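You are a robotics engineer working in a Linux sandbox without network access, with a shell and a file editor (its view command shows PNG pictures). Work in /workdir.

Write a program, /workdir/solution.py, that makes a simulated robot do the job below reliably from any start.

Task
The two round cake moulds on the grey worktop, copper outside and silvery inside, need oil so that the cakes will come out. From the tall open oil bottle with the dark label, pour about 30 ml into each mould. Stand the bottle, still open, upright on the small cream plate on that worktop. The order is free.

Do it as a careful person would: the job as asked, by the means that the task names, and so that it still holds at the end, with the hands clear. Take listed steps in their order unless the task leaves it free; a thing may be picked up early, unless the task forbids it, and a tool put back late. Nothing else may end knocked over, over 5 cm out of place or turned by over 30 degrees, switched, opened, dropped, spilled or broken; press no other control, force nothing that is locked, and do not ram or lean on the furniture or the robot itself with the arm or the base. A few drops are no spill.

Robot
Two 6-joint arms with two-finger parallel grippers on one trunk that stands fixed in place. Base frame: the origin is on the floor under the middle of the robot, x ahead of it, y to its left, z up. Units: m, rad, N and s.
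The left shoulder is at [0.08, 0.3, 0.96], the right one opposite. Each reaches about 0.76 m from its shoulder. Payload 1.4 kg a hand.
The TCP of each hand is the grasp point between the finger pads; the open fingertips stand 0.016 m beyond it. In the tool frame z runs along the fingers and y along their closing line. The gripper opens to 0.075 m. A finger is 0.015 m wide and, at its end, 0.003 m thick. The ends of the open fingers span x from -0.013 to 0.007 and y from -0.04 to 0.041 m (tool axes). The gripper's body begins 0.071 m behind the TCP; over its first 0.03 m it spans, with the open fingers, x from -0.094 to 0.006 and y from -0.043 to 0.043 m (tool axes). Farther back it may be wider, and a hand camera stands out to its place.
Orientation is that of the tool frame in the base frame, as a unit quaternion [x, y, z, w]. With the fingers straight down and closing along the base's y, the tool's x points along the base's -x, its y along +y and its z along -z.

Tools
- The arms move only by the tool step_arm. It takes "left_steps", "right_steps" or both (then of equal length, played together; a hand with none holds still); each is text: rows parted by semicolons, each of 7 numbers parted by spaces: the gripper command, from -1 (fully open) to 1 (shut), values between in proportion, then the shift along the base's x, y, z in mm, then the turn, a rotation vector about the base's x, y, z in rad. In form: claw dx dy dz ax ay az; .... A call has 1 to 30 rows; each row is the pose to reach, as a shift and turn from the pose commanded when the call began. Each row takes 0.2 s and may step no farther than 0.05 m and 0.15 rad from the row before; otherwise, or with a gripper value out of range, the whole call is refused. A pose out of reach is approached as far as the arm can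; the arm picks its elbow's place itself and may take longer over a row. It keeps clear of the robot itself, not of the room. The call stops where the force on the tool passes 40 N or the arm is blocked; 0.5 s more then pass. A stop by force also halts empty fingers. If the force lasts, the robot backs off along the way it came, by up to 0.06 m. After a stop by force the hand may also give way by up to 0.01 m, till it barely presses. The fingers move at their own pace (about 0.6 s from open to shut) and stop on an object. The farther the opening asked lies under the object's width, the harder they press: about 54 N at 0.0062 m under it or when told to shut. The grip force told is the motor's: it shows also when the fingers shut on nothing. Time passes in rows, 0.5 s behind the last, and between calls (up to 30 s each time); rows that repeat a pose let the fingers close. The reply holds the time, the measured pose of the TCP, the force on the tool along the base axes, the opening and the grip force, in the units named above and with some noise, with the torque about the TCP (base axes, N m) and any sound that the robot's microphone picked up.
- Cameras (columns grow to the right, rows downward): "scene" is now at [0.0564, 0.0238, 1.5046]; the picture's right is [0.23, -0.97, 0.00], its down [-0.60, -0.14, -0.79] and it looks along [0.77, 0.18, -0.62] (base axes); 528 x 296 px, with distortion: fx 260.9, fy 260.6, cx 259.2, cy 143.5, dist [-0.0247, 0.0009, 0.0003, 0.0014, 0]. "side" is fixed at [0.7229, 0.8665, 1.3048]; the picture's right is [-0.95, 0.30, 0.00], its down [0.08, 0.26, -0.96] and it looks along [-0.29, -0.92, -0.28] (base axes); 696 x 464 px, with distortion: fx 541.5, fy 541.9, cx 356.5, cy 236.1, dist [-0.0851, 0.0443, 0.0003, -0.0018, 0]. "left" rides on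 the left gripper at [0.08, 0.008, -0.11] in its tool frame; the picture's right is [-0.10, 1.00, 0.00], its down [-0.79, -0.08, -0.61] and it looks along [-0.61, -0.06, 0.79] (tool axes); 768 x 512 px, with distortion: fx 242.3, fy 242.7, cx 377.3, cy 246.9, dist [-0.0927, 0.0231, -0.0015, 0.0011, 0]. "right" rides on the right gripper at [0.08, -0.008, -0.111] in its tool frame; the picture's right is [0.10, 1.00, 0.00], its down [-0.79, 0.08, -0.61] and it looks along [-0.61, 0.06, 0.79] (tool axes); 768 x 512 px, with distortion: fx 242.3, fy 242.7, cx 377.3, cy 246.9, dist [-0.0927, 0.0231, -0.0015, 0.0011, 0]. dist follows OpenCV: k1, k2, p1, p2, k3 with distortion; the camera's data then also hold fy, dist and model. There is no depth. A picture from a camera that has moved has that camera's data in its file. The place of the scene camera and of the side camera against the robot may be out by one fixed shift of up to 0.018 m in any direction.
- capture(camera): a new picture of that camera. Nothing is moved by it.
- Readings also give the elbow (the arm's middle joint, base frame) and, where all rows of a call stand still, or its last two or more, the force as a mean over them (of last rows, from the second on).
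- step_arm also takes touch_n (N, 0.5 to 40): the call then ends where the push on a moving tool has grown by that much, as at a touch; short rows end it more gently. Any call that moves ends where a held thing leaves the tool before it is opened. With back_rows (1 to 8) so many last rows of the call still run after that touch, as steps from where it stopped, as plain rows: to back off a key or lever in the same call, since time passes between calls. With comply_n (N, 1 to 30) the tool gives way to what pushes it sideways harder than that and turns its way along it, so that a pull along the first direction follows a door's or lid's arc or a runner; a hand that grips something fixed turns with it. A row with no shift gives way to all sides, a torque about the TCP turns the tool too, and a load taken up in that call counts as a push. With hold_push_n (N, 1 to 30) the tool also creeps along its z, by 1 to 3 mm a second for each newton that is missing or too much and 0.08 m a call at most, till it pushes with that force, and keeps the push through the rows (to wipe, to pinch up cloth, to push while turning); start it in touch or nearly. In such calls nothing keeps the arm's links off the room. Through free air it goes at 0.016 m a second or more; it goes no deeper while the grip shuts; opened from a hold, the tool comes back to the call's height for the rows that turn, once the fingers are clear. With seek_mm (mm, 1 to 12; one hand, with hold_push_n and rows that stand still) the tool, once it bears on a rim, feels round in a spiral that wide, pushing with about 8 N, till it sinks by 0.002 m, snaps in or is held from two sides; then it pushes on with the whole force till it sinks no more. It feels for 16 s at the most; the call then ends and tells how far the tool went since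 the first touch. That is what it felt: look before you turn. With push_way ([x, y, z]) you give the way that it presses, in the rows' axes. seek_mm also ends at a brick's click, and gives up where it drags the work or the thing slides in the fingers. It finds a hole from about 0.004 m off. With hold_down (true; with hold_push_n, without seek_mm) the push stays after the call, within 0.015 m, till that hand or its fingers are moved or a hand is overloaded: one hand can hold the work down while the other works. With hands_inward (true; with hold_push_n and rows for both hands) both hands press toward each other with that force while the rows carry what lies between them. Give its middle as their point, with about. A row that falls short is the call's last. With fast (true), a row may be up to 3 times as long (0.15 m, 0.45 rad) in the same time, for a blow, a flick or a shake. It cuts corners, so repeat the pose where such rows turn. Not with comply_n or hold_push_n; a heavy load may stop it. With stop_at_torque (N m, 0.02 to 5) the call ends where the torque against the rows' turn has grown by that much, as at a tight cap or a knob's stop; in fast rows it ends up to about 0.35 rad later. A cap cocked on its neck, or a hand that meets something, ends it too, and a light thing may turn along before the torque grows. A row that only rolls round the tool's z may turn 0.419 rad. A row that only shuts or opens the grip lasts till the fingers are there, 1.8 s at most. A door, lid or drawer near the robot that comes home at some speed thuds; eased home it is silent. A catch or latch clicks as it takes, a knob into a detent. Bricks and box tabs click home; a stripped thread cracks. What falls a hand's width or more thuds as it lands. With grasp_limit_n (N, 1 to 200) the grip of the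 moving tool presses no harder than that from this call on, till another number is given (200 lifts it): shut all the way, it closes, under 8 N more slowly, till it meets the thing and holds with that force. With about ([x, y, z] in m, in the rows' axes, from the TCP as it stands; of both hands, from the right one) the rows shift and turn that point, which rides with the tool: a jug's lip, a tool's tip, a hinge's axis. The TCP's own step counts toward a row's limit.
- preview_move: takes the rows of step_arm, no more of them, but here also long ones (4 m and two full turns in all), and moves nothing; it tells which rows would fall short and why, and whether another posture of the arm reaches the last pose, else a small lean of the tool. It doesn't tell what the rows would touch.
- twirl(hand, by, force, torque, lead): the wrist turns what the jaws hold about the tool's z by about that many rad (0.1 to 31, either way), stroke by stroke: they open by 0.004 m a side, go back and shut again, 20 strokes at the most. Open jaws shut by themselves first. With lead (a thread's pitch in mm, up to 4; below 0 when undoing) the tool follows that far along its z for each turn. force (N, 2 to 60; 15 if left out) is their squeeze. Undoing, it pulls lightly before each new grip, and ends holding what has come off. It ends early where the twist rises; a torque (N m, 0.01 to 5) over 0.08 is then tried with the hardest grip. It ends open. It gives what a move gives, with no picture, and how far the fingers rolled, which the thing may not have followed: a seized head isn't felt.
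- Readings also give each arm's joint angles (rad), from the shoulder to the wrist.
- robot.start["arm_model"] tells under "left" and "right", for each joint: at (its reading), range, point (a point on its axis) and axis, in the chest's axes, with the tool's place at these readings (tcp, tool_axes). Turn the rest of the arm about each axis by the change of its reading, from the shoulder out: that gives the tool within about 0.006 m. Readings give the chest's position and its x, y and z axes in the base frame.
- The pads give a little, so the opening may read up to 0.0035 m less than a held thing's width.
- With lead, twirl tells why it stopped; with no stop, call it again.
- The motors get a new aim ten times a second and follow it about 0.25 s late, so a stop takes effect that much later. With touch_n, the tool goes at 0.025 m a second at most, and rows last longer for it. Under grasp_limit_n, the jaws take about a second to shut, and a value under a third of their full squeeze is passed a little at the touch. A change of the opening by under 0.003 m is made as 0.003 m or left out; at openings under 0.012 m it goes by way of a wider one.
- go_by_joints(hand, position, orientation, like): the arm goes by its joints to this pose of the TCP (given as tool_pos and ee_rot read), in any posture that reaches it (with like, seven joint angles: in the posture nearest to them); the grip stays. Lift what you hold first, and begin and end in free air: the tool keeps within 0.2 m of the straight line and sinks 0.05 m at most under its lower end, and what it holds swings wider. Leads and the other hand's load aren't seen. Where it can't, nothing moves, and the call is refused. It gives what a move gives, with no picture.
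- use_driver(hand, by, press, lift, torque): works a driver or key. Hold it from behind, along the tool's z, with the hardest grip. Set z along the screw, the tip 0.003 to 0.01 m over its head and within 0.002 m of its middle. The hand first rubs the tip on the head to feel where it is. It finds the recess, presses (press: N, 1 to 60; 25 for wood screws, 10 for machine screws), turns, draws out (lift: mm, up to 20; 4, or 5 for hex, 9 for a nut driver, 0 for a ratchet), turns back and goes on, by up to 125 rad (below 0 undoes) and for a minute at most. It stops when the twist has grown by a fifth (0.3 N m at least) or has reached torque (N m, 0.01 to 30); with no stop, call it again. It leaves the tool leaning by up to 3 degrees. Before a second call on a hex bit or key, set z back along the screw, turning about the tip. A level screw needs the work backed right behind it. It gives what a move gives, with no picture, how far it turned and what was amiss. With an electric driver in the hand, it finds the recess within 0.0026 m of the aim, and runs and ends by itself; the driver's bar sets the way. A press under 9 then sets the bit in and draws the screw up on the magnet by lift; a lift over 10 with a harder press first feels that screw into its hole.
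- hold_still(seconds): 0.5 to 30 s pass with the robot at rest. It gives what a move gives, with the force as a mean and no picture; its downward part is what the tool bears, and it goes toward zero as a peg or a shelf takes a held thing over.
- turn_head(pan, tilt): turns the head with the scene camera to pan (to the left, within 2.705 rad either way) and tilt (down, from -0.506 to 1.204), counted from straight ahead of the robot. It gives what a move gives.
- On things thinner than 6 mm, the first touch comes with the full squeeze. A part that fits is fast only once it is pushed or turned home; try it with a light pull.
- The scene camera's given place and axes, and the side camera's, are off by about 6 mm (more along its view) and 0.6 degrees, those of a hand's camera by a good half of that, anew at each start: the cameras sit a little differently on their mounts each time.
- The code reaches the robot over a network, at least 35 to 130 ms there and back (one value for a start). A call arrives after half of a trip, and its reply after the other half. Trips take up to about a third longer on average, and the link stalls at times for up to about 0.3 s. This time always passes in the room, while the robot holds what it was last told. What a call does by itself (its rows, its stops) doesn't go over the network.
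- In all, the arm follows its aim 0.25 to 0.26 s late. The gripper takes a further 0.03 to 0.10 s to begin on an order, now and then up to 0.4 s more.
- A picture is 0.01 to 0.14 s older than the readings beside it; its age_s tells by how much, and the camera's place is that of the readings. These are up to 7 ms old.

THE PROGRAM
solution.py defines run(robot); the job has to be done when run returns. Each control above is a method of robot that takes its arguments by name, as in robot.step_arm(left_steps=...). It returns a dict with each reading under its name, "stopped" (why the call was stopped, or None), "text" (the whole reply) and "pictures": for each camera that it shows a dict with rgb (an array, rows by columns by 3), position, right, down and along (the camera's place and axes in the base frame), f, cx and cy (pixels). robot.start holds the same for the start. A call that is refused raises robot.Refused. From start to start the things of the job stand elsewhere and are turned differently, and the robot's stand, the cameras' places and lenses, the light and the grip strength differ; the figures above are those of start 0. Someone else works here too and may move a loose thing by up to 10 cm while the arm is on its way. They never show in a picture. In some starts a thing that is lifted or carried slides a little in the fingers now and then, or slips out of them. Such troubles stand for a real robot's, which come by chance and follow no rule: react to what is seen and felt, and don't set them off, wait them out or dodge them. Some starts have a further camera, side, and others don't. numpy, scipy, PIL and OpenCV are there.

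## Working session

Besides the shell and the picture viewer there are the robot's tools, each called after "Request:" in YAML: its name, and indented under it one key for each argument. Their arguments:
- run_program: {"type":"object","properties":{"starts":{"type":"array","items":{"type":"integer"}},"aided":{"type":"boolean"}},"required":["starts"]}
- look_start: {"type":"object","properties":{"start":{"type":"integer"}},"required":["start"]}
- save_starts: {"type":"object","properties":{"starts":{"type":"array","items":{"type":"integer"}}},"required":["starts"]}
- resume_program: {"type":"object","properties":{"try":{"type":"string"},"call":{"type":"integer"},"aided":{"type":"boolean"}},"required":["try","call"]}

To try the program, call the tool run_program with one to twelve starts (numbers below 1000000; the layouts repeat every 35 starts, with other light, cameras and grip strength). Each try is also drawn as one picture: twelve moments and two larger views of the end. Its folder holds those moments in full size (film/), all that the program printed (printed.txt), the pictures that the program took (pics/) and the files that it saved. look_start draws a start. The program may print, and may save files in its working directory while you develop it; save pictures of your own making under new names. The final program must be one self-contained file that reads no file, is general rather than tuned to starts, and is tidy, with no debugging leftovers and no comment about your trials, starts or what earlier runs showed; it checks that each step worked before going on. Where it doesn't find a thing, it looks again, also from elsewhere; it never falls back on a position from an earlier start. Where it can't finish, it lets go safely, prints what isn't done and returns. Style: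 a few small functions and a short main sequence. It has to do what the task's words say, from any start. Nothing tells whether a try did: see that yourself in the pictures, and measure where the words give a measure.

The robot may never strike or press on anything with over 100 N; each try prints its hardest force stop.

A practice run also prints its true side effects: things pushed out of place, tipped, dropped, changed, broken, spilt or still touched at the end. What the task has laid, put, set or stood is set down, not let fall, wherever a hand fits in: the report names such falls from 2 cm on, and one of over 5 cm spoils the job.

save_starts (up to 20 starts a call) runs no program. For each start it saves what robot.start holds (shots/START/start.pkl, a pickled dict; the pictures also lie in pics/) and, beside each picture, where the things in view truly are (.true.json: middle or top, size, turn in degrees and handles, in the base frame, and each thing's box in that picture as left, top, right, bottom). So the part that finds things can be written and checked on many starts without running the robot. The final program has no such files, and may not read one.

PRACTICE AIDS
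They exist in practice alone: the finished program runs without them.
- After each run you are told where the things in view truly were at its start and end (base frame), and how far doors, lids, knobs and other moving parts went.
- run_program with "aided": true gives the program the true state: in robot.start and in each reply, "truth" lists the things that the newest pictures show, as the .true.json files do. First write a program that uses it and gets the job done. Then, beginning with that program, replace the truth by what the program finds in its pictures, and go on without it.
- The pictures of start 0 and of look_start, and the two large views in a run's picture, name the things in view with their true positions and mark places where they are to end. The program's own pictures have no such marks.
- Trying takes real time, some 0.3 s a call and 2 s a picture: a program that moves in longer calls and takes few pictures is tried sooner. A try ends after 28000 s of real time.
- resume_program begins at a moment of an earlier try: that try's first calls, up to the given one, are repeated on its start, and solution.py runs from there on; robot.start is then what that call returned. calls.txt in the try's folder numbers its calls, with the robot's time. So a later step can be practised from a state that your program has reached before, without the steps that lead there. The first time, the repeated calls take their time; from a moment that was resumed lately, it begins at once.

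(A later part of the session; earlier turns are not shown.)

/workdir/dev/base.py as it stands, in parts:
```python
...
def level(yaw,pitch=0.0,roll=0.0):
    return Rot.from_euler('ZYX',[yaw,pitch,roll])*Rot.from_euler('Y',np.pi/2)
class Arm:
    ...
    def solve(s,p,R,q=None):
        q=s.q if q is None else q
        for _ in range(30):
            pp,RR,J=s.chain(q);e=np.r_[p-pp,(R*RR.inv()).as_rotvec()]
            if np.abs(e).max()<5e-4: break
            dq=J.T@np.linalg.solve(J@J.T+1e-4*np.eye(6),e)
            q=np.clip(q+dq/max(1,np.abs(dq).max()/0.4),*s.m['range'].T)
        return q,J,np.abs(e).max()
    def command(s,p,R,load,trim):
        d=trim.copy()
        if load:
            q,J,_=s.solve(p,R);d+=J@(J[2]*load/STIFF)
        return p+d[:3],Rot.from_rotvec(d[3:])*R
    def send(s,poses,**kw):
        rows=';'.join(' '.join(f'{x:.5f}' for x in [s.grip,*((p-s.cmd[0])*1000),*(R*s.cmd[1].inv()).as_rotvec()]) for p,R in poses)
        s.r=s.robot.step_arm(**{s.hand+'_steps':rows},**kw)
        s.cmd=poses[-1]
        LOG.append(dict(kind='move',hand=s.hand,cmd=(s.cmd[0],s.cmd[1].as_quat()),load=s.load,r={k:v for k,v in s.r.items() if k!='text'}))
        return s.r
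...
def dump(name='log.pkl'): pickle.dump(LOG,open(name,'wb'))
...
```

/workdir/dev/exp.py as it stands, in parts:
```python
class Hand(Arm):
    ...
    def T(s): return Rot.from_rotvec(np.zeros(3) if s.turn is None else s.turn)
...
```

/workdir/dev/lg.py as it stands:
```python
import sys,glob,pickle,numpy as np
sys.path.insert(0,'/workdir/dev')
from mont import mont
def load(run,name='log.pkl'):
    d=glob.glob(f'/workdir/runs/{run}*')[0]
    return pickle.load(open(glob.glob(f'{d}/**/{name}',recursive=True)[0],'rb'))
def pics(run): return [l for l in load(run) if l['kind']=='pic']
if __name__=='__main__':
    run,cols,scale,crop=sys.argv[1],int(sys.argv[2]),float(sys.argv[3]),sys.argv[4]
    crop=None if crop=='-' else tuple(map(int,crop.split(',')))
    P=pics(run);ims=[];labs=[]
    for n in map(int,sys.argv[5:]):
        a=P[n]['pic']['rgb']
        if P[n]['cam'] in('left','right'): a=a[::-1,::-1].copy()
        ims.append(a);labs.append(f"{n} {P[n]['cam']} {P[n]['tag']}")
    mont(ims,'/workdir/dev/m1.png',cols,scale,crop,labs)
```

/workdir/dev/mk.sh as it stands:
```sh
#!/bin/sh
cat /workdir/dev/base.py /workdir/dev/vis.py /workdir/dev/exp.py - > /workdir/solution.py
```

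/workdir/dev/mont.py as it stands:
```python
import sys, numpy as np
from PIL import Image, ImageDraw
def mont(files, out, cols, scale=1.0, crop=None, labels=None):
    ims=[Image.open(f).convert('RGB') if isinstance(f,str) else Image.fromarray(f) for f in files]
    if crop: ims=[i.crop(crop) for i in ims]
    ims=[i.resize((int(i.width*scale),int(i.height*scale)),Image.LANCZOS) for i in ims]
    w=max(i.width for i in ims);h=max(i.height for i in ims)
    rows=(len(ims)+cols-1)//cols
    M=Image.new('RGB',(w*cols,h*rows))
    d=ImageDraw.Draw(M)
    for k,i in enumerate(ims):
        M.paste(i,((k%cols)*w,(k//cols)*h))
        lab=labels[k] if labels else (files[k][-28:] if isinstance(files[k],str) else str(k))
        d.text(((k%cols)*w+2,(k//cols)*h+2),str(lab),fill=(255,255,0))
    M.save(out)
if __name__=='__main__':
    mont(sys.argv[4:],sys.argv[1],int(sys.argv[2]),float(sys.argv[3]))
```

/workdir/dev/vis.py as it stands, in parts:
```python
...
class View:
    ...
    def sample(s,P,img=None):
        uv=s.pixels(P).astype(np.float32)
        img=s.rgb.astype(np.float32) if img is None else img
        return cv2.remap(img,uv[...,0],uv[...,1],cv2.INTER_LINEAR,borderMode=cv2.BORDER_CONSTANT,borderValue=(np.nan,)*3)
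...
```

Request:
resume_program:
  try: "006_start29"
  call: 19

```text
start 29: the program ran to its end; ended at 37 s after 3 calls; force stops 0; side effects: oil bottle is still touched; picture: runs/010_start29/film.png
truly, at the start (base frame, m): oil bottle middle [0.71, -0.204, 1.059], turned 104.0 degrees; copper cake mould middle [0.59, 0.18, 0.931], turned -90.0 degrees; copper cake mould middle [0.57, 0.0, 0.931], turned -90.0 degrees; dessert plate middle [0.554, -0.325, 0.901], turned -8.0 degrees; lid middle [0.5, -0.12, 0.898], turned -90.0 degrees; hob four zone key middle [0.504, 0.54, 0.896], slid to -0.0 (shut 0.0, open 0.002); oven temperature dial middle [0.479, 0.55, 0.764], turned to 0.0 degrees (shut 0.0, open 260.0); utensil drawer middle [0.656, -0.211, 0.753], slid to 0.0 (shut 0.0, open 0.359); hob three zone key middle [0.504, 0.58, 0.896], slid to -0.0 (shut 0.0, open 0.002); cutlery drawer middle [0.656, 0.192, 0.753], slid to 0.0 (shut 0.0, open 0.359); hob two zone key middle [0.504, 0.62, 0.896], slid to -0.0 (shut 0.0, open 0.002); lamp button middle [0.765, 0.175, 0.908], slid to -0.0 (shut 0.0, open 0.004); tea towel middle [0.696, -0.407, 1.126], its own corners [[0.659, -0.453, 0.891], [0.601, -0.453, 0.951], [0.693, -0.403, 1.495], [0.661, -0.341, 1.111]], 8% lying open; kitchen roll middle [0.75, -0.065, 1.002], turned -90.0 degrees; battery table lamp middle [0.809, 0.175, 1.036], turned -90.0 degrees
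truly, at the end (base frame, m): oil bottle middle [0.235, -0.89, 1.051], turned 26.0 degrees; copper cake mould middle [0.59, 0.18, 0.931], turned -90.0 degrees; copper cake mould middle [0.57, 0.0, 0.931], turned -90.0 degrees; dessert plate middle [0.554, -0.325, 0.901], turned -8.0 degrees; hob four zone key middle [0.504, 0.54, 0.896], slid to -0.0 (shut 0.0, open 0.002); hob three zone key middle [0.504, 0.58, 0.896], slid to -0.0 (shut 0.0, open 0.002); hob two zone key middle [0.504, 0.62, 0.896], slid to -0.0 (shut 0.0, open 0.002); oven temperature dial middle [0.479, 0.55, 0.764], turned to 0.0 degrees (shut 0.0, open 260.0)
truly, parts that move: hob four zone key slides from 0 (shut) to 2 (open) mm: -0 at the start, -0 to -0 on the way, -0 at the end; oven temperature dial turns from 0 (shut) to 260 (open) degrees: 0 at the start, 0 to 0 on the way, 0 at the end; utensil drawer slides from 0 (shut) to 359 (open) mm: 0 at the start, 0 to 0 on the way, 0 at the end; hob three zone key slides from 0 (shut) to 2 (open) mm: -0 at the start, -0 to -0 on the way, -0 at the end; cutlery drawer slides from 0 (shut) to 359 (open) mm: 0 at the start, 0 to 0 on the way, 0 at the end; hob two zone key slides from 0 (shut) to 2 (open) mm: -0 at the start, -0 to -0 on the way, -0 at the end; lamp button slides from 0 (shut) to 4 (open) mm: -0 at the start, -0 to -0 on the way, -0 at the end
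```

```bash
cd /workdir; for r in 009 010; do cut -c1-100 runs/$r*/out.txt; echo; done
```

```text
t 32.7 d 54 a 9.4 r 0.451 z 1.156 [-2.1 -1.7 -5.5] 
t 37.0 d 63 a 10.9 r 0.502 z 1.151 [-1.2 -2.8 -7. ] 
reach 0.62
t 39.6 d 114 a 20.2 r 0.615 z 1.029 [ -2.8  -2.7 -14.7] stopped in row 7 (right hand): the arm was b

t 30.0 d 54 a 9.6 r 0.452 z 1.155 [-2.1 -1.6 -5.8] 
t 34.3 d 64 a 11.0 r 0.502 z 1.150 [-1.2 -2.9 -6.9] 
reach 0.62
t 36.8 d 116 a 20.4 r 0.616 z 1.028 [ -3.2  -2.4 -14.7] stopped in row 7 (right hand): the arm was b
```

View /workdir/runs/009_start10/film.png

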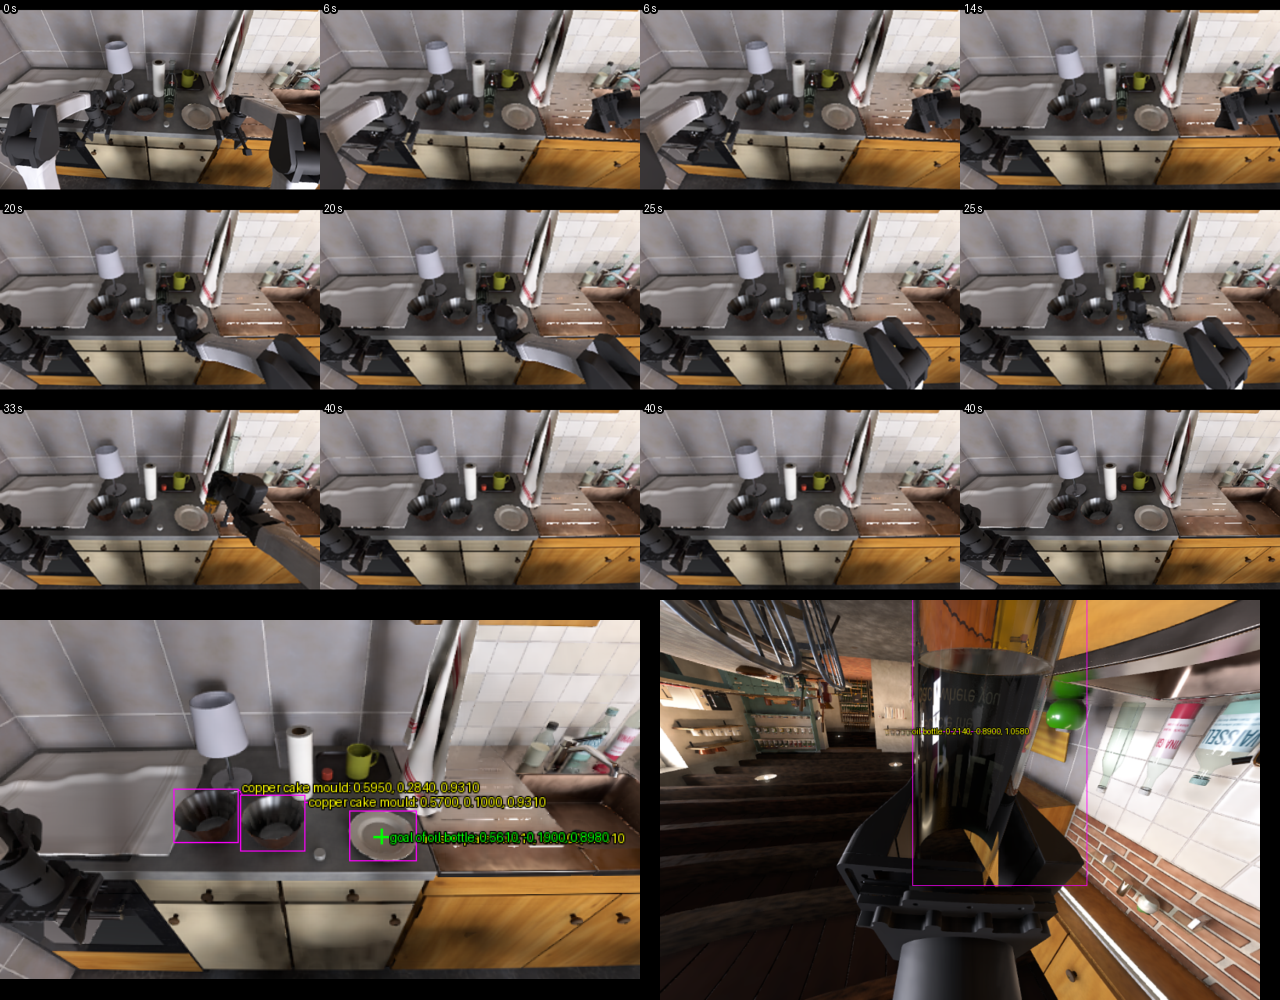

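```bash
cd /workdir; sh dev/mk.sh <<'E'
import glob
def run(robot):
  try:
    best=[]
    for d in glob.glob('/workdir/runs/006_start*/log.pkl'):
        old=[l for l in pickle.load(open(d,'rb')) if l['kind']=='move' and l['hand']=='right' and l['load']>0][0]
        best.append((np.linalg.norm(np.array(old['r']['right_tool_pos'])-robot.start['right_tool_pos']),old))
    old=min(best,key=lambda x:x[0])[1]
    A=Hand(robot,'right',grip=1,load=5.6)
    A.cmd=(old['cmd'][0],Rot.from_quat(old['cmd'][1]));R0=A.R;p0=A.p
    f=open('out.txt','w')
    def rep(r,tag=''):
        qc=A.solve(*A.cmd)[0]
        print(tag,'t %.1f d %.0f a %.1f r %.3f z %.3f'%(r['time_s'],1000*np.linalg.norm(A.cmd[0]-A.p),np.degrees((A.cmd[1]*A.R.inv()).magnitude()),np.linalg.norm(A.p[:2]-[0.06,-0.3]),A.p[2]),np.degrees(qc-A.q)[[1,3,4]].round(1),(r['stopped'] or '')[:60],file=f,flush=True)
        return r['stopped']
    def path(*W,v=0.035,hold=0,tag='',**kw):
        P=[];p0,R0=A.goal
        for p,R in W:
            p=np.array(p);rv=(R*R0.inv()).as_rotvec();n=int(max(1,np.ceil(np.linalg.norm(p-p0)/v),np.ceil(np.linalg.norm(rv)/0.1)))
            P+=[A.command(p0+(p-p0)*k/n,Rot.from_rotvec(rv*k/n)*R0,5.6,np.zeros(6)) for k in range(1,n+1)];p0,R0=p,R
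        A.goal=(p0,R0);return rep(A.send(P+P[-1:]*hold,**kw),tag)
    path((A.p+[-0.01,0,0.06],A.R),((0.5,-0.25,1.15),level(0,0.07)))
    y=-1.3;R=level(y,0.07);at=lambda r,z:(np.array([0.06+r*np.cos(y),-0.3+r*np.sin(y),z]),R)
    path(at(0.5,1.15))
    def home():
        A.goal=at(0.45,1.15);A.cmd=A.command(*A.goal,5.6,np.zeros(6))
        A.r=robot.go_by_joints(hand='right',position=A.cmd[0].tolist(),orientation=A.cmd[1].as_quat().tolist());rep(A.r,'home')
    home()
    for tag,z0,z1,kw in (('a',1.15,1.07,{}),('b',1.15,1.07,dict(v=0.008)),('c',1.15,1.07,dict(hold=5)),('d',1.15,1.07,dict(comply_n=30)),('e',1.15,1.07,dict(touch_n=40)),('f',1.07,1.15,dict(comply_n=30)),('g',1.07,1.15,dict(fast=True)),('h',1.07,1.15,dict(v=0.008))):
        for r in (0.62,0.70):
            if path(at(r,z0),at(r,z1),tag=tag+str(r),**{**kw,'v':max(kw.get('v',0.035),0.035)}) if 'v' not in kw else (path(at(r,z0),tag=' pre') or path(at(r,z1),tag=tag+str(r),**kw)):
                home();break
        else: path(at(0.45,1.15),tag=' back')
  finally: dump()
E
```

```text
(no output)
```

Request:
resume_program:
  try: "006_start10"
  call: 21

```text
start 10: the program ran to its end; ended at 85 s after 21 calls; force stops 0; side effects: oil bottle is still touched; picture: runs/011_start10/film.png
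truly, at the start (base frame, m): oil bottle middle [0.577, -0.032, 1.059], turned 81.0 degrees; copper cake mould middle [0.595, 0.284, 0.931], turned -5.0 degrees; copper cake mould middle [0.57, 0.1, 0.931], turned -90.0 degrees; dessert plate middle [0.561, -0.19, 0.901], turned 83.0 degrees; cutlery drawer middle [0.656, 0.292, 0.753], slid to 0.0 (shut 0.0, open 0.359); lid middle [0.5, -0.02, 0.898], turned -90.0 degrees; utensil drawer middle [0.656, -0.111, 0.753], slid to 0.0 (shut 0.0, open 0.359); lamp button middle [0.765, 0.275, 0.908], slid to -0.0 (shut 0.0, open 0.004); oven temperature dial middle [0.479, 0.65, 0.764], turned to 0.0 degrees (shut 0.0, open 260.0); tea towel middle [0.696, -0.307, 1.126], its own corners [[0.659, -0.353, 0.891], [0.601, -0.353, 0.951], [0.693, -0.303, 1.495], [0.661, -0.241, 1.111]], 8% lying open; battery table lamp middle [0.809, 0.275, 1.036], turned -90.0 degrees
truly, at the end (base frame, m): oil bottle middle [0.174, -0.726, 1.188], turned -3.0 degrees; copper cake mould middle [0.595, 0.284, 0.931], turned -5.0 degrees; copper cake mould middle [0.57, 0.1, 0.931], turned -90.0 degrees; dessert plate middle [0.561, -0.19, 0.901], turned 83.0 degrees; oven temperature dial middle [0.479, 0.65, 0.764], turned to 0.0 degrees (shut 0.0, open 260.0)
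truly, parts that move: cutlery drawer slides from 0 (shut) to 359 (open) mm: 0 at the start, 0 to 0 on the way, 0 at the end; utensil drawer slides from 0 (shut) to 359 (open) mm: 0 at the start, 0 to 0 on the way, 0 at the end; lamp button slides from 0 (shut) to 4 (open) mm: -0 at the start, -0 to -0 on the way, -0 at the end; oven temperature dial turns from 0 (shut) to 260 (open) degrees: 0 at the start, 0 to 0 on the way, 0 at the end
```

```bash
cd /workdir; cut -c1-110 runs/011*/out.txt
```

```text
 t 32.6 d 53 a 9.5 r 0.451 z 1.157 [-2.2 -1.4 -5.9] 
 t 37.0 d 63 a 11.1 r 0.502 z 1.151 [-1.3 -2.7 -7.3] 
home t 37.9 d 55 a 9.9 r 0.458 z 1.157 [-2.2 -1.3 -6.4] 
a0.62 t 40.7 d 117 a 20.6 r 0.615 z 1.027 [ -3.   -2.6 -14.9] stopped in row 8 (right hand): the arm was block
home t 42.0 d 40 a 7.7 r 0.455 z 1.171 [-0.8 -1.2 -5.7] 
 pre t 44.4 d 116 a 19.6 r 0.616 z 1.107 [ -2.4  -4.7 -12.5] stopped in row 5 (right hand): the arm was blocke
home t 45.7 d 47 a 9.2 r 0.456 z 1.164 [-1.4 -1.  -6.8] 
c0.62 t 49.4 d 116 a 20.1 r 0.615 z 1.027 [ -3.   -3.2 -14. ] stopped in row 13 (right hand): the arm was bloc
home t 50.8 d 42 a 7.7 r 0.454 z 1.169 [-0.8 -1.6 -5.4] 
d0.62 t 53.5 d 113 a 19.9 r 0.616 z 1.030 [ -3.   -2.5 -14.4] stopped in row 8 (right hand): the arm was block
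home t 54.8 d 41 a 7.8 r 0.455 z 1.170 [-0.9 -1.2 -5.7] 
e0.62 t 65.9 d 109 a 19.4 r 0.617 z 1.034 [ -2.8  -2.3 -14.3] stopped in row 8 (right hand): the arm was block
home t 67.2 d 41 a 7.8 r 0.454 z 1.170 [-0.8 -1.3 -5.7] 
f0.62 t 69.8 d 78 a 11.4 r 0.629 z 1.146 [-2.9 -2.5 -5.9] 
f0.7 t 71.9 d 58 a 9.0 r 0.704 z 1.172 [-1.2 -2.6 -5.3] 
 back t 74.2 d 51 a 9.0 r 0.459 z 1.160 [-2.2 -1.2 -5.8] 
g0.62 t 77.7 d 131 a 20.5 r 0.622 z 1.092 [ -4.1  -4.7 -11.7] stopped in row 9 (right hand): the arm was block
home t 79.0 d 43 a 8.2 r 0.455 z 1.168 [-1.1 -1.  -6.1] 
 pre t 80.9 d 69 a 11.4 r 0.623 z 1.074 [-1.4 -2.5 -7.5] 
h0.62 t 84.0 d 129 a 20.4 r 0.624 z 1.095 [ -4.6  -3.4 -12.3] stopped in row 10 (right hand): the arm was bloc
home t 85.3 d 44 a 8.3 r 0.456 z 1.167 [-1.2 -0.9 -6.2] 
```

```bash
cd /workdir; python - <<'E'
import sys;sys.path.insert(0,'dev')
from lg import *
for s in (8,10,14,25,16,29):
    L=[l for l in load(f'006_start{s}') if l['kind']=='move' and l['hand']=='right' and l['r']['right_opening']<0.07]
    print(s,[(l['r']['right_opening'],l['r']['right_grasp_force']) for l in L[:5]+L[-1:]], set(k for l in L for k in l['r'] if 'sound' in k or 'hear' in k))
E
python dev/lg.py 006_start8 3 0.66 - 3 4 5 6 7 11
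```

```text
8 [(0.0592, 52.2), (0.0592, 52.1), (0.0593, 52.4), (0.0592, 51.9), (0.0592, 51.8), (0.0592, 51.8)] set()
10 [(0.0603, 53.7), (0.0603, 53.5), (0.0603, 53.9), (0.0603, 54.3), (0.0603, 53.7), (0.0587, 46.6)] set()
14 [(0.0602, 50.7), (0.0602, 51.1), (0.0602, 51.3), (0.0595, 47.6), (0.0595, 47.2), (0.0595, 47.4)] set()
25 [(0.061, 56.9), (0.061, 56.8), (0.061, 57.0), (0.061, 57.1), (0.061, 57.3), (0.061, 56.9)] set()
16 [(0.0601, 50.1), (0.0601, 49.7), (0.0601, 49.9), (0.0594, 48.1), (0.0594, 47.6), (0.0594, 47.8)] set()
29 [(0.0595, 49.5), (0.0595, 50.2), (0.0595, 50.1), (0.0592, 47.8), (0.0589, 47.5), (0.0592, 47.4)] set()
```

View /workdir/dev/m1.png

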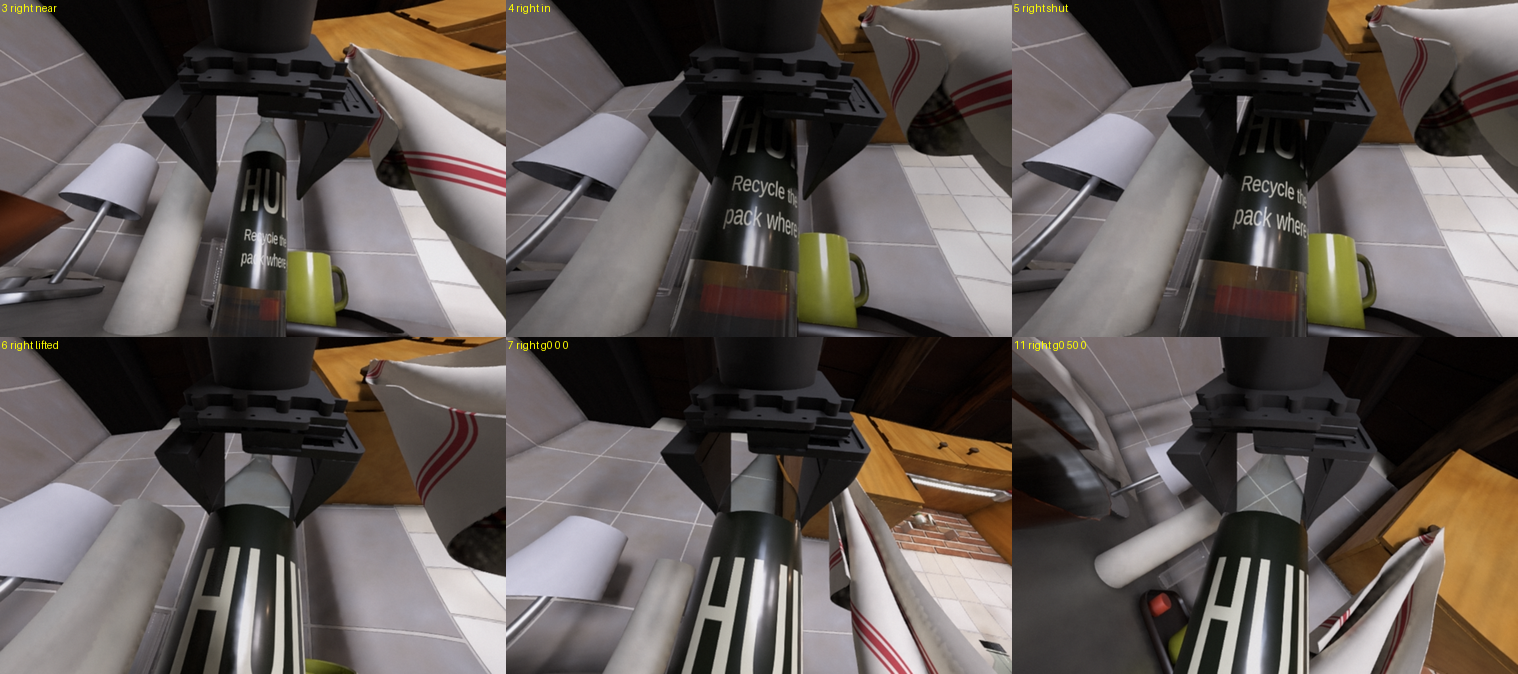

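```bash
cd /workdir; grep -E "pic [0-9]+ " runs/006_start14/printed.txt | cut -c1-100; python - <<'E'
import sys;sys.path.insert(0,'dev')
from lg import *
ims=[];labs=[]
for s in (10,14,25):
    P=pics(f'006_start{s}')
    for n in (7,8,11,16,17):
        ims.append(P[n]['pic']['rgb'][::-1,::-1].copy());labs.append(f"{s} {P[n]['tag']}")
mont(ims,'/workdir/dev/m1.png',5,1.3,(260,290,520,512),labs)
E
```

```text
  pic 0 scene survey [([0.589, -0.005, 1.059], 0, [0.89, 1.228])]
  pic 1 right over [([0.589, -0.005, 1.059], 0, [0.89, 1.228])]
  pic 2 right far [([0.589, -0.005, 1.059], 0, [0.89, 1.228])]
  pic 3 right near [([0.589, -0.005, 1.059], 0, [0.89, 1.228])]
  pic 4 right in [([0.589, -0.005, 1.059], 0, [0.89, 1.228])]
  pic 5 right shut [([0.589, -0.004, 1.059], 0, [0.89, 1.228])]
  pic 6 right lifted [([0.597, 0.0, 1.124], 1, [0.954, 1.294])]
  pic 7 right g0 0 0 [([0.543, -0.055, 1.158], 2, [0.988, 1.328])]
  pic 8 right g0 35 0 [([0.54, -0.04, 1.154], 34, [0.993, 1.316])]
  pic 9 right g0 50 -5 [([0.54, -0.034, 1.153], 49, [1.011, 1.295])]
  pic 10 right g0 50 5 [([0.542, -0.03, 1.148], 49, [1.009, 1.286])]
  pic 11 right g0 50 0 [([0.543, -0.03, 1.148], 49, [1.007, 1.288])]
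  pic 12 right pre [([0.54, -0.042, 1.084], 86, [1.035, 1.134])]
  pic 13 scene pre [([0.54, -0.042, 1.084], 86, [1.035, 1.134])]
  pic 14 right 90 [([0.54, -0.043, 1.085], 90, [1.047, 1.124])]
  pic 15 right pour 93 [([0.54, -0.043, 1.085], 93, [1.04, 1.131])]
  pic 16 right g1 50 0 [([0.545, -0.031, 1.134], 50, [0.997, 1.272])]
  pic 17 right g1 35 0 [([0.541, -0.031, 1.143], 35, [0.982, 1.303])]
  pic 18 right g1 20 0 [([0.541, -0.039, 1.152], 20, [0.98, 1.324])]
  pic 19 right pre [([0.542, -0.045, 1.087], 85, [1.035, 1.139])]
  pic 20 right 90 [([0.542, -0.044, 1.089], 90, [1.051, 1.128])]
  pic 21 right pour 95 [([0.542, -0.044, 1.09], 95, [1.037, 1.143])]
  pic 22 right g2 50 0 [([0.545, -0.03, 1.137], 50, [0.999, 1.275])]
  pic 23 right g2 35 0 [([0.542, -0.03, 1.144], 35, [0.984, 1.304])]
  pic 24 right g2 20 0 [([0.541, -0.039, 1.154], 20, [0.982, 1.327])]
  pic 25 scene end [([0.541, -0.039, 1.154], 20, [0.982, 1.327])]
```

View /workdir/dev/m1.png

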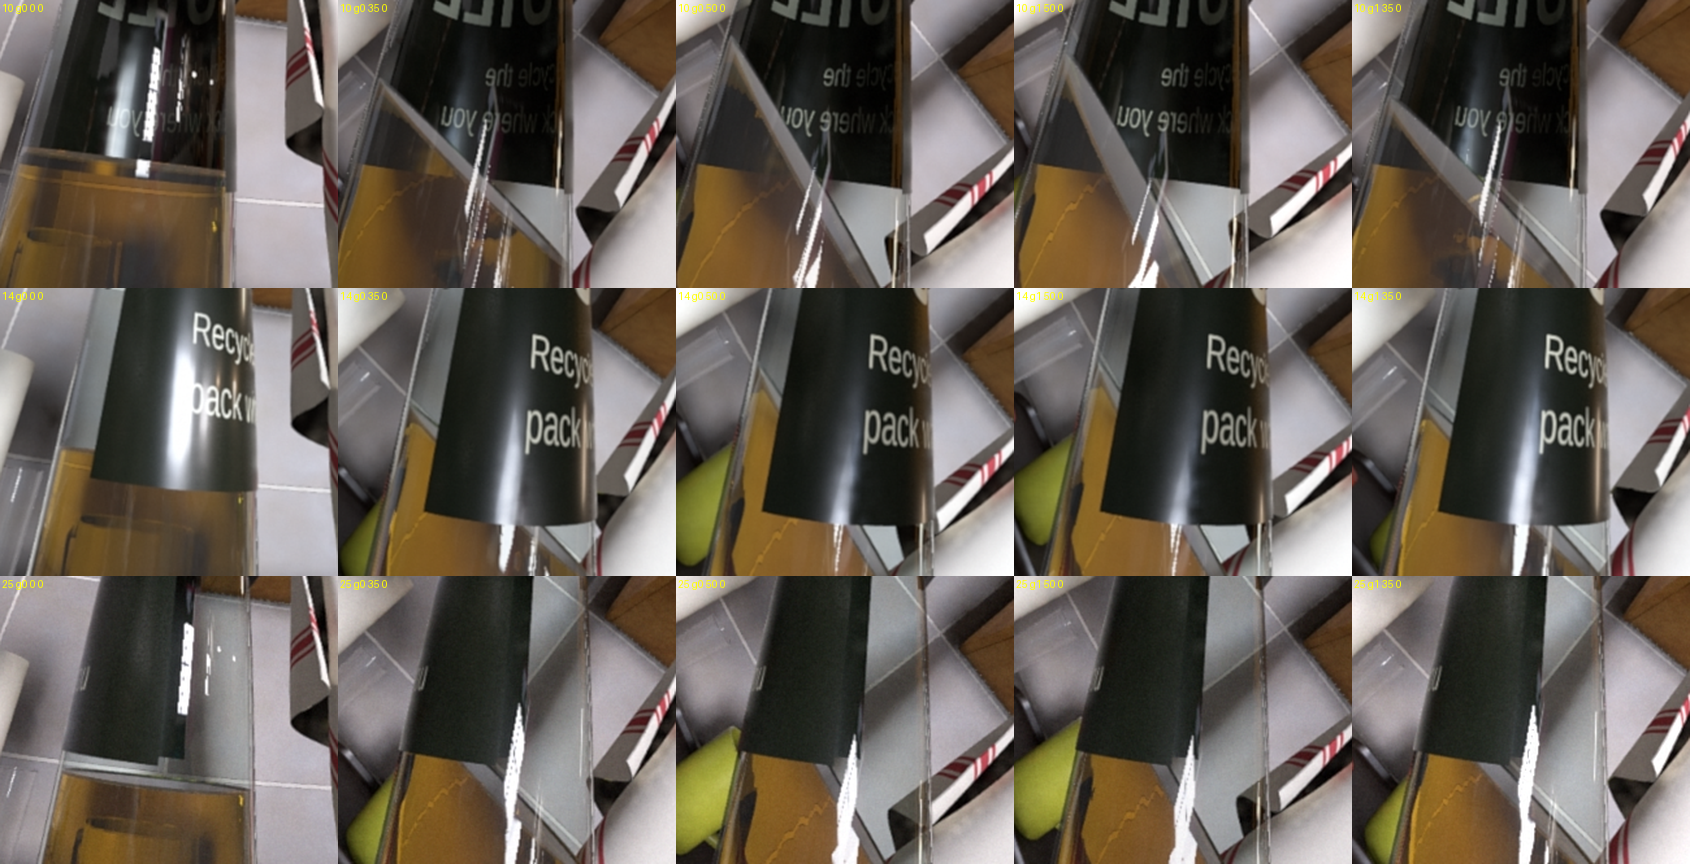

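```bash
cd /workdir; python - <<'E'
import sys;sys.path.insert(0,'dev')
from lg import *
ims=[];labs=[]
for s in (10,14,25):
    P=pics(f'006_start{s}')
    for n in (9,10,22,23,24):
        ims.append(P[n]['pic']['rgb'][::-1,::-1].copy());labs.append(f"{s} {P[n]['tag']}")
mont(ims,'/workdir/dev/m1.png',5,1.5,(270,360,480,512),labs)
E
```

```text
(no output)
```

View /workdir/dev/m1.png

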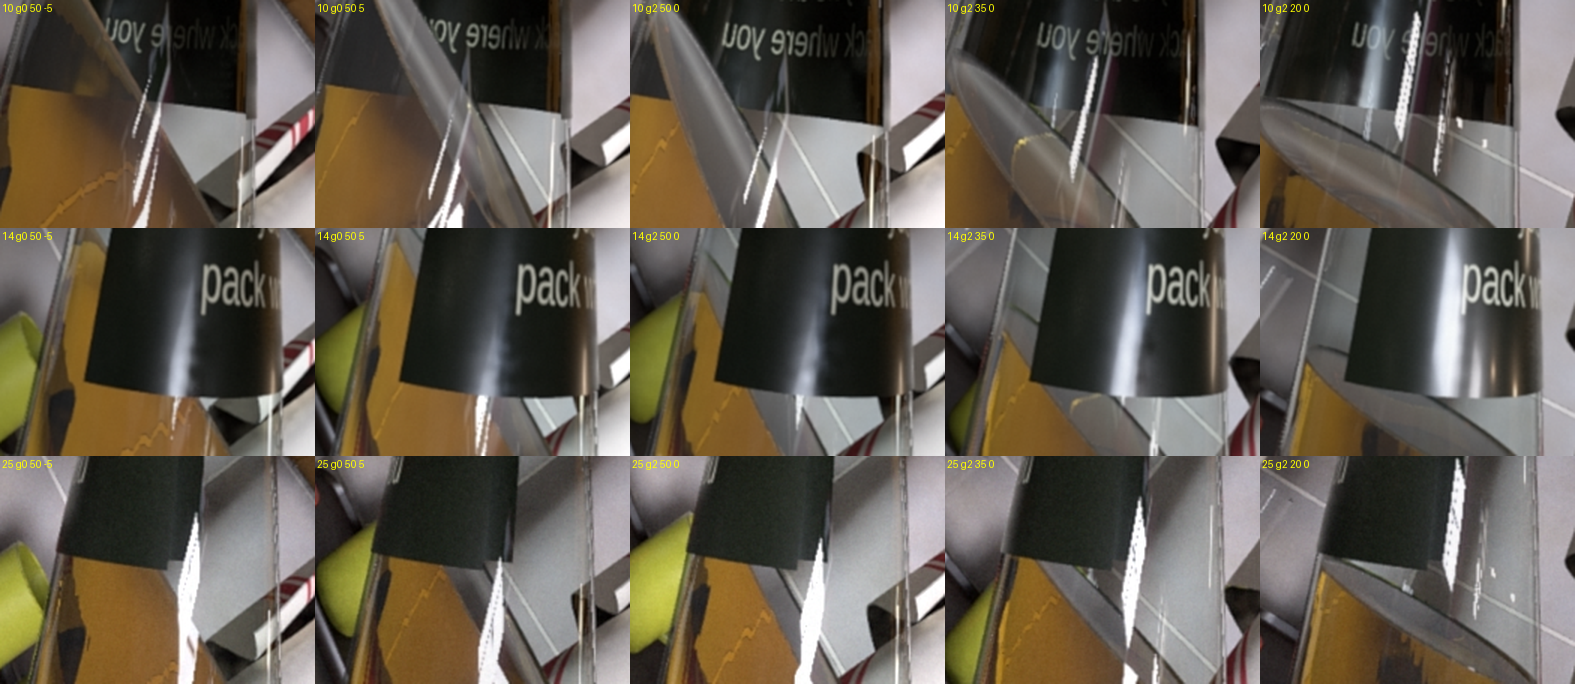

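```bash
cd /workdir; python - <<'E'
import sys;sys.path.insert(0,'dev')
from lg import *
ims=[];labs=[]
for s,n in ((10,11),(10,12),(14,11),(25,11),(25,14),(29,11)):
    P=pics(f'006_start{s}')
    ims.append(P[n]['pic']['rgb'][::-1,::-1].copy());labs.append(f"{s} {P[n]['tag']}")
mont(ims,'/workdir/dev/m1.png',3,1.7,(230,150,530,512),labs)
E
```

```text
(no output)
```

View /workdir/dev/m1.png

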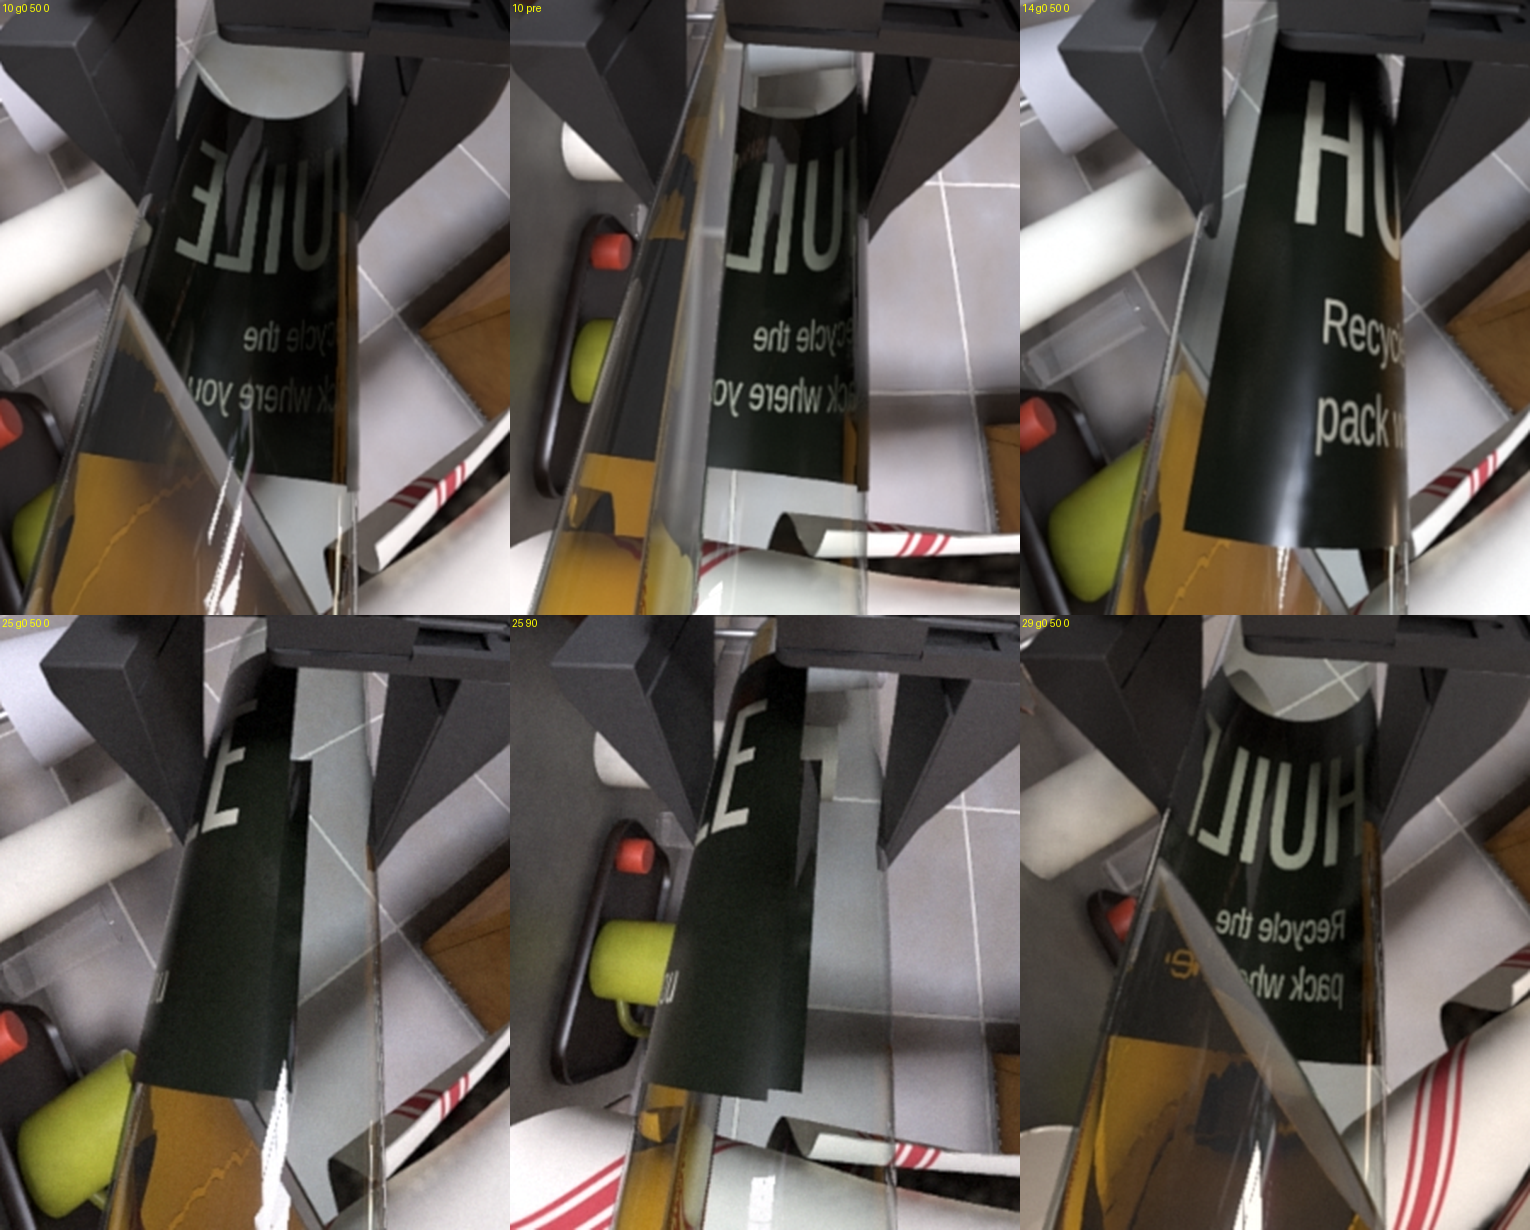

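```bash
cd /workdir; cat > dev/g1.py <<'E'
import sys;sys.path.insert(0,'/workdir/dev')
from lg import *; from vis import *
np.set_printoptions(precision=2,suppress=True,linewidth=170)
def toolview(l):
    v=View(l['pic']);R=Rot.from_quat(l['R']).as_matrix();v.at=(l['at']-l['p'])@R;v.axes=R.T@l['axes'];v.up=R[2];return v
PITCH=np.radians(4)
AX=np.array([-np.cos(PITCH),0,-np.sin(PITCH)])
if __name__=='__main__':
    ims=[];labs=[]
    for s,ns in ((10,(5,11,12)),(14,(5,11,12)),(25,(5,11,14)),(29,(5,11)),(16,(5,11))):
      P=pics(f'006_start{s}')
      for n in ns:
        v=toolview(P[n]);z=np.linspace(-0.005,-0.1,200);o=np.linspace(-0.036,0.036,300)
        c=np.array([0,0,-0.002]);u=c-v.at;u-=AX*(u@AX);D=np.linalg.norm(u);w=np.cross(u/D,AX)
        Q=c+z[:,None,None]*AX+(o/np.sqrt(1-(0.03/D)**2))[None,:,None]*w
        im=np.nan_to_num(v.sample(Q)).astype(np.uint8)
        for k in (25,274): im[::8,k]=(255,0,0)
        ims.append(im);labs.append(f"{s} {P[n]['tag']}")
    mont(ims,'/workdir/dev/m1.png',4,1.4,None,labs)
E
python dev/g1.py
```

```text
(no output)
```

View /workdir/dev/m1.png

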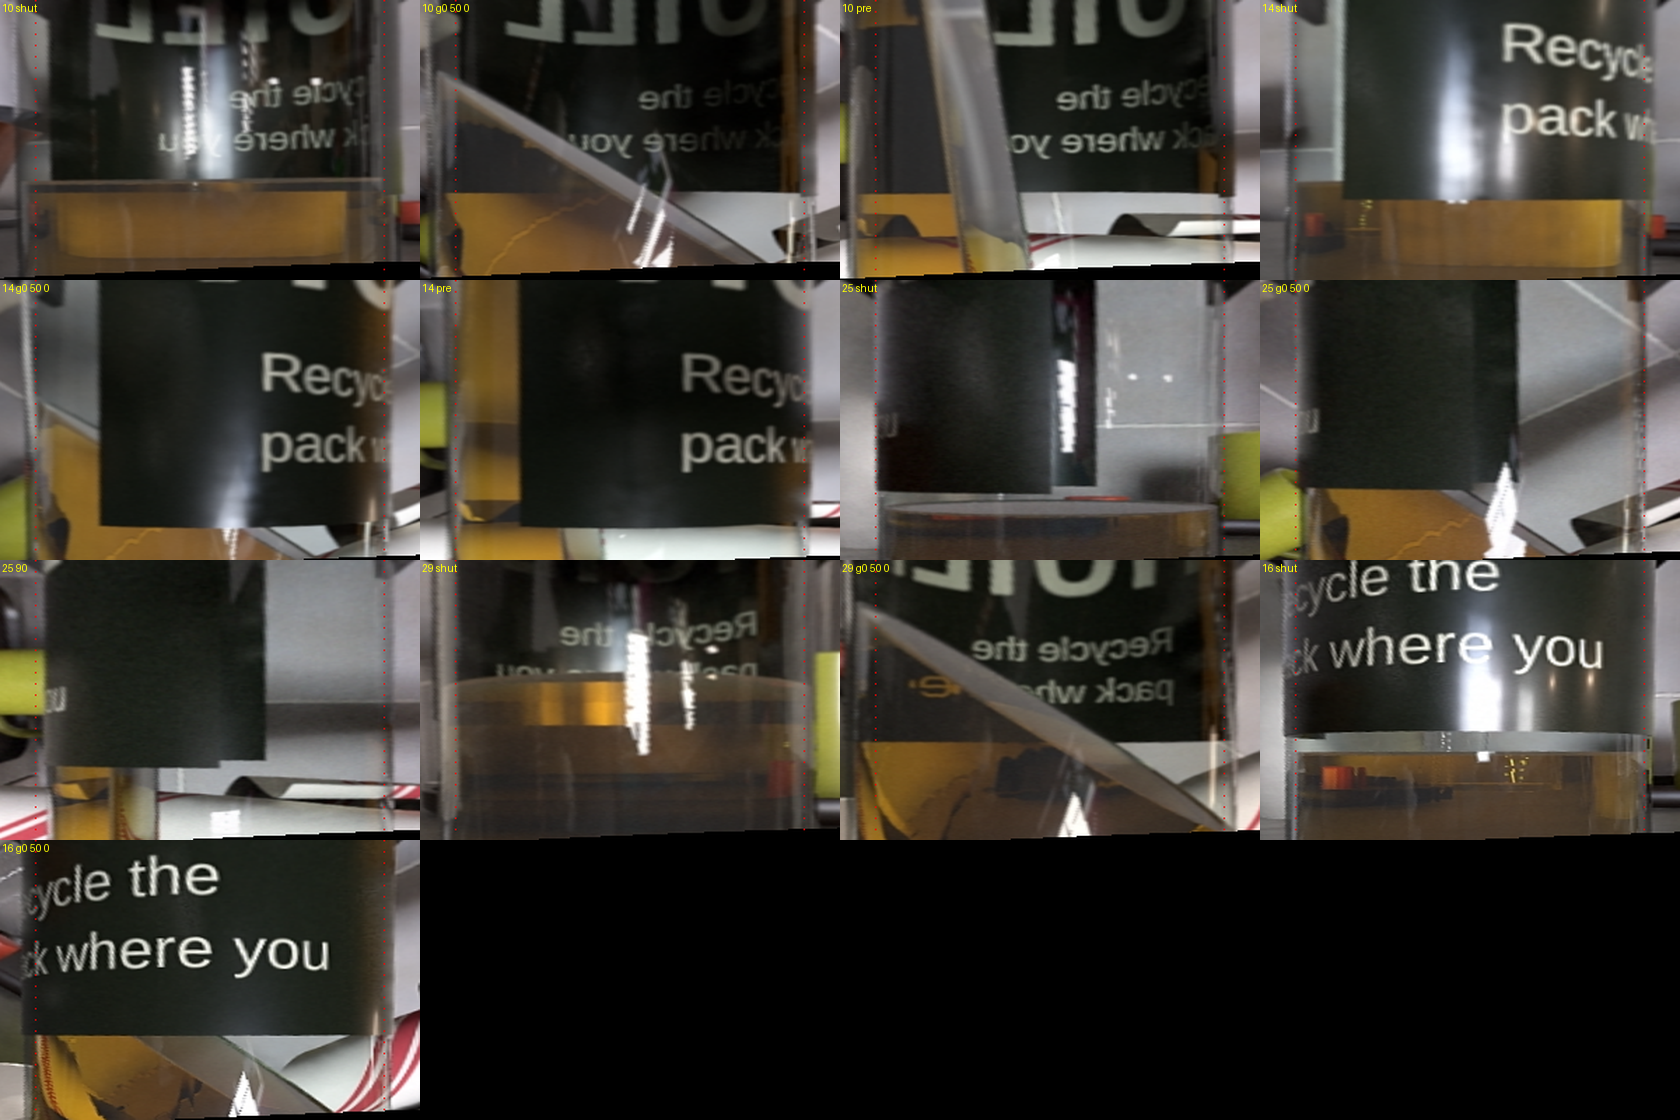

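```bash
cd /workdir; python - <<'E'
import json,glob
import numpy as np
for s in (0,1,2,10):
    f=glob.glob(f'shots/{s}/**/*scene.true.json',recursive=True)[0]
    d=json.load(open(f)); d=d if isinstance(d,list) else d.get('things',d)
    for t in d:
        if t['name'] in('oil bottle','dessert plate','copper cake mould') and (s==0 or t['name']=='oil bottle'): print(s,t)
E
python - <<'E'
import sys;sys.path.insert(0,'/workdir/dev')
from lg import *
for s in (10,14,25,16,29):
    L=[l for l in load(f'006_start{s}') if l['kind']=='move' and l['hand']=='right' and l['r']['right_opening']<0.07]
    o=None;print(s,end=': ')
    for l in L:
        if o is None or abs(l['r']['right_opening']-o)>0.00025: o=l['r']['right_opening'];print(l['r']['time_s'],o,end=' | ')
    print('end',L[-1]['r']['time_s'])
E
```

```text
0 {'name': 'oil bottle', 'centre': [0.66, 0.017, 1.059], 'size': [0.062, 0.062, 0.338], 'yaw': -83.0, 'tilt': 0, 'foot_top_z': [0.89, 1.228], 'box': [291, 77, 320, 181]}
0 {'name': 'copper cake mould', 'centre': [0.59, 0.33, 0.931], 'size': [0.168, 0.16, 0.082], 'yaw': -90.0, 'tilt': 0, 'foot_top_z': [0.89, 0.972], 'box': [193, 140, 226, 185]}
0 {'name': 'copper cake mould', 'centre': [0.57, 0.15, 0.931], 'size': [0.168, 0.16, 0.082], 'yaw': -90.0, 'tilt': 0, 'foot_top_z': [0.89, 0.972], 'box': [225, 151, 283, 201]}
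0 {'name': 'dessert plate', 'centre': [0.563, -0.149, 0.901], 'size': [0.18, 0.18, 0.022], 'yaw': 101.0, 'tilt': 0, 'foot_top_z': [0.89, 0.912], 'box': [325, 180, 391, 232]}
1 {'name': 'oil bottle', 'centre': [0.63, -0.19, 1.059], 'size': [0.062, 0.062, 0.338], 'yaw': -90.0, 'tilt': 0, 'foot_top_z': [0.89, 1.228], 'box': [267, 67, 287, 155]}
2 {'name': 'oil bottle', 'centre': [0.59, -0.189, 1.059], 'size': [0.062, 0.062, 0.338], 'yaw': -58.0, 'tilt': 0, 'foot_top_z': [0.89, 1.228], 'box': [284, 69, 311, 169]}
10 {'name': 'oil bottle', 'centre': [0.577, -0.032, 1.059], 'size': [0.062, 0.062, 0.338], 'yaw': 81.0, 'tilt': 0, 'foot_top_z': [0.89, 1.228], 'box': [269, 77, 293, 178]}
10: 27.9 0.0603 | 37.6 0.0598 | 77.5 0.0593 | 85.3 0.0587 | end 95.2
14: 27.8 0.0602 | 33.4 0.0595 | end 92.2
25: 24.8 0.061 | 78.9 0.0607 | 80.7 0.061 | end 88.1
16: 26.0 0.0601 | 32.0 0.0594 | end 48.2
29: 25.5 0.0595 | 31.7 0.0592 | 33.3 0.0589 | 35.2 0.0592 | 36.8 0.0589 | 38.3 0.0592 | 39.9 0.0589 | 47.7 0.0592 | end 47.7
```

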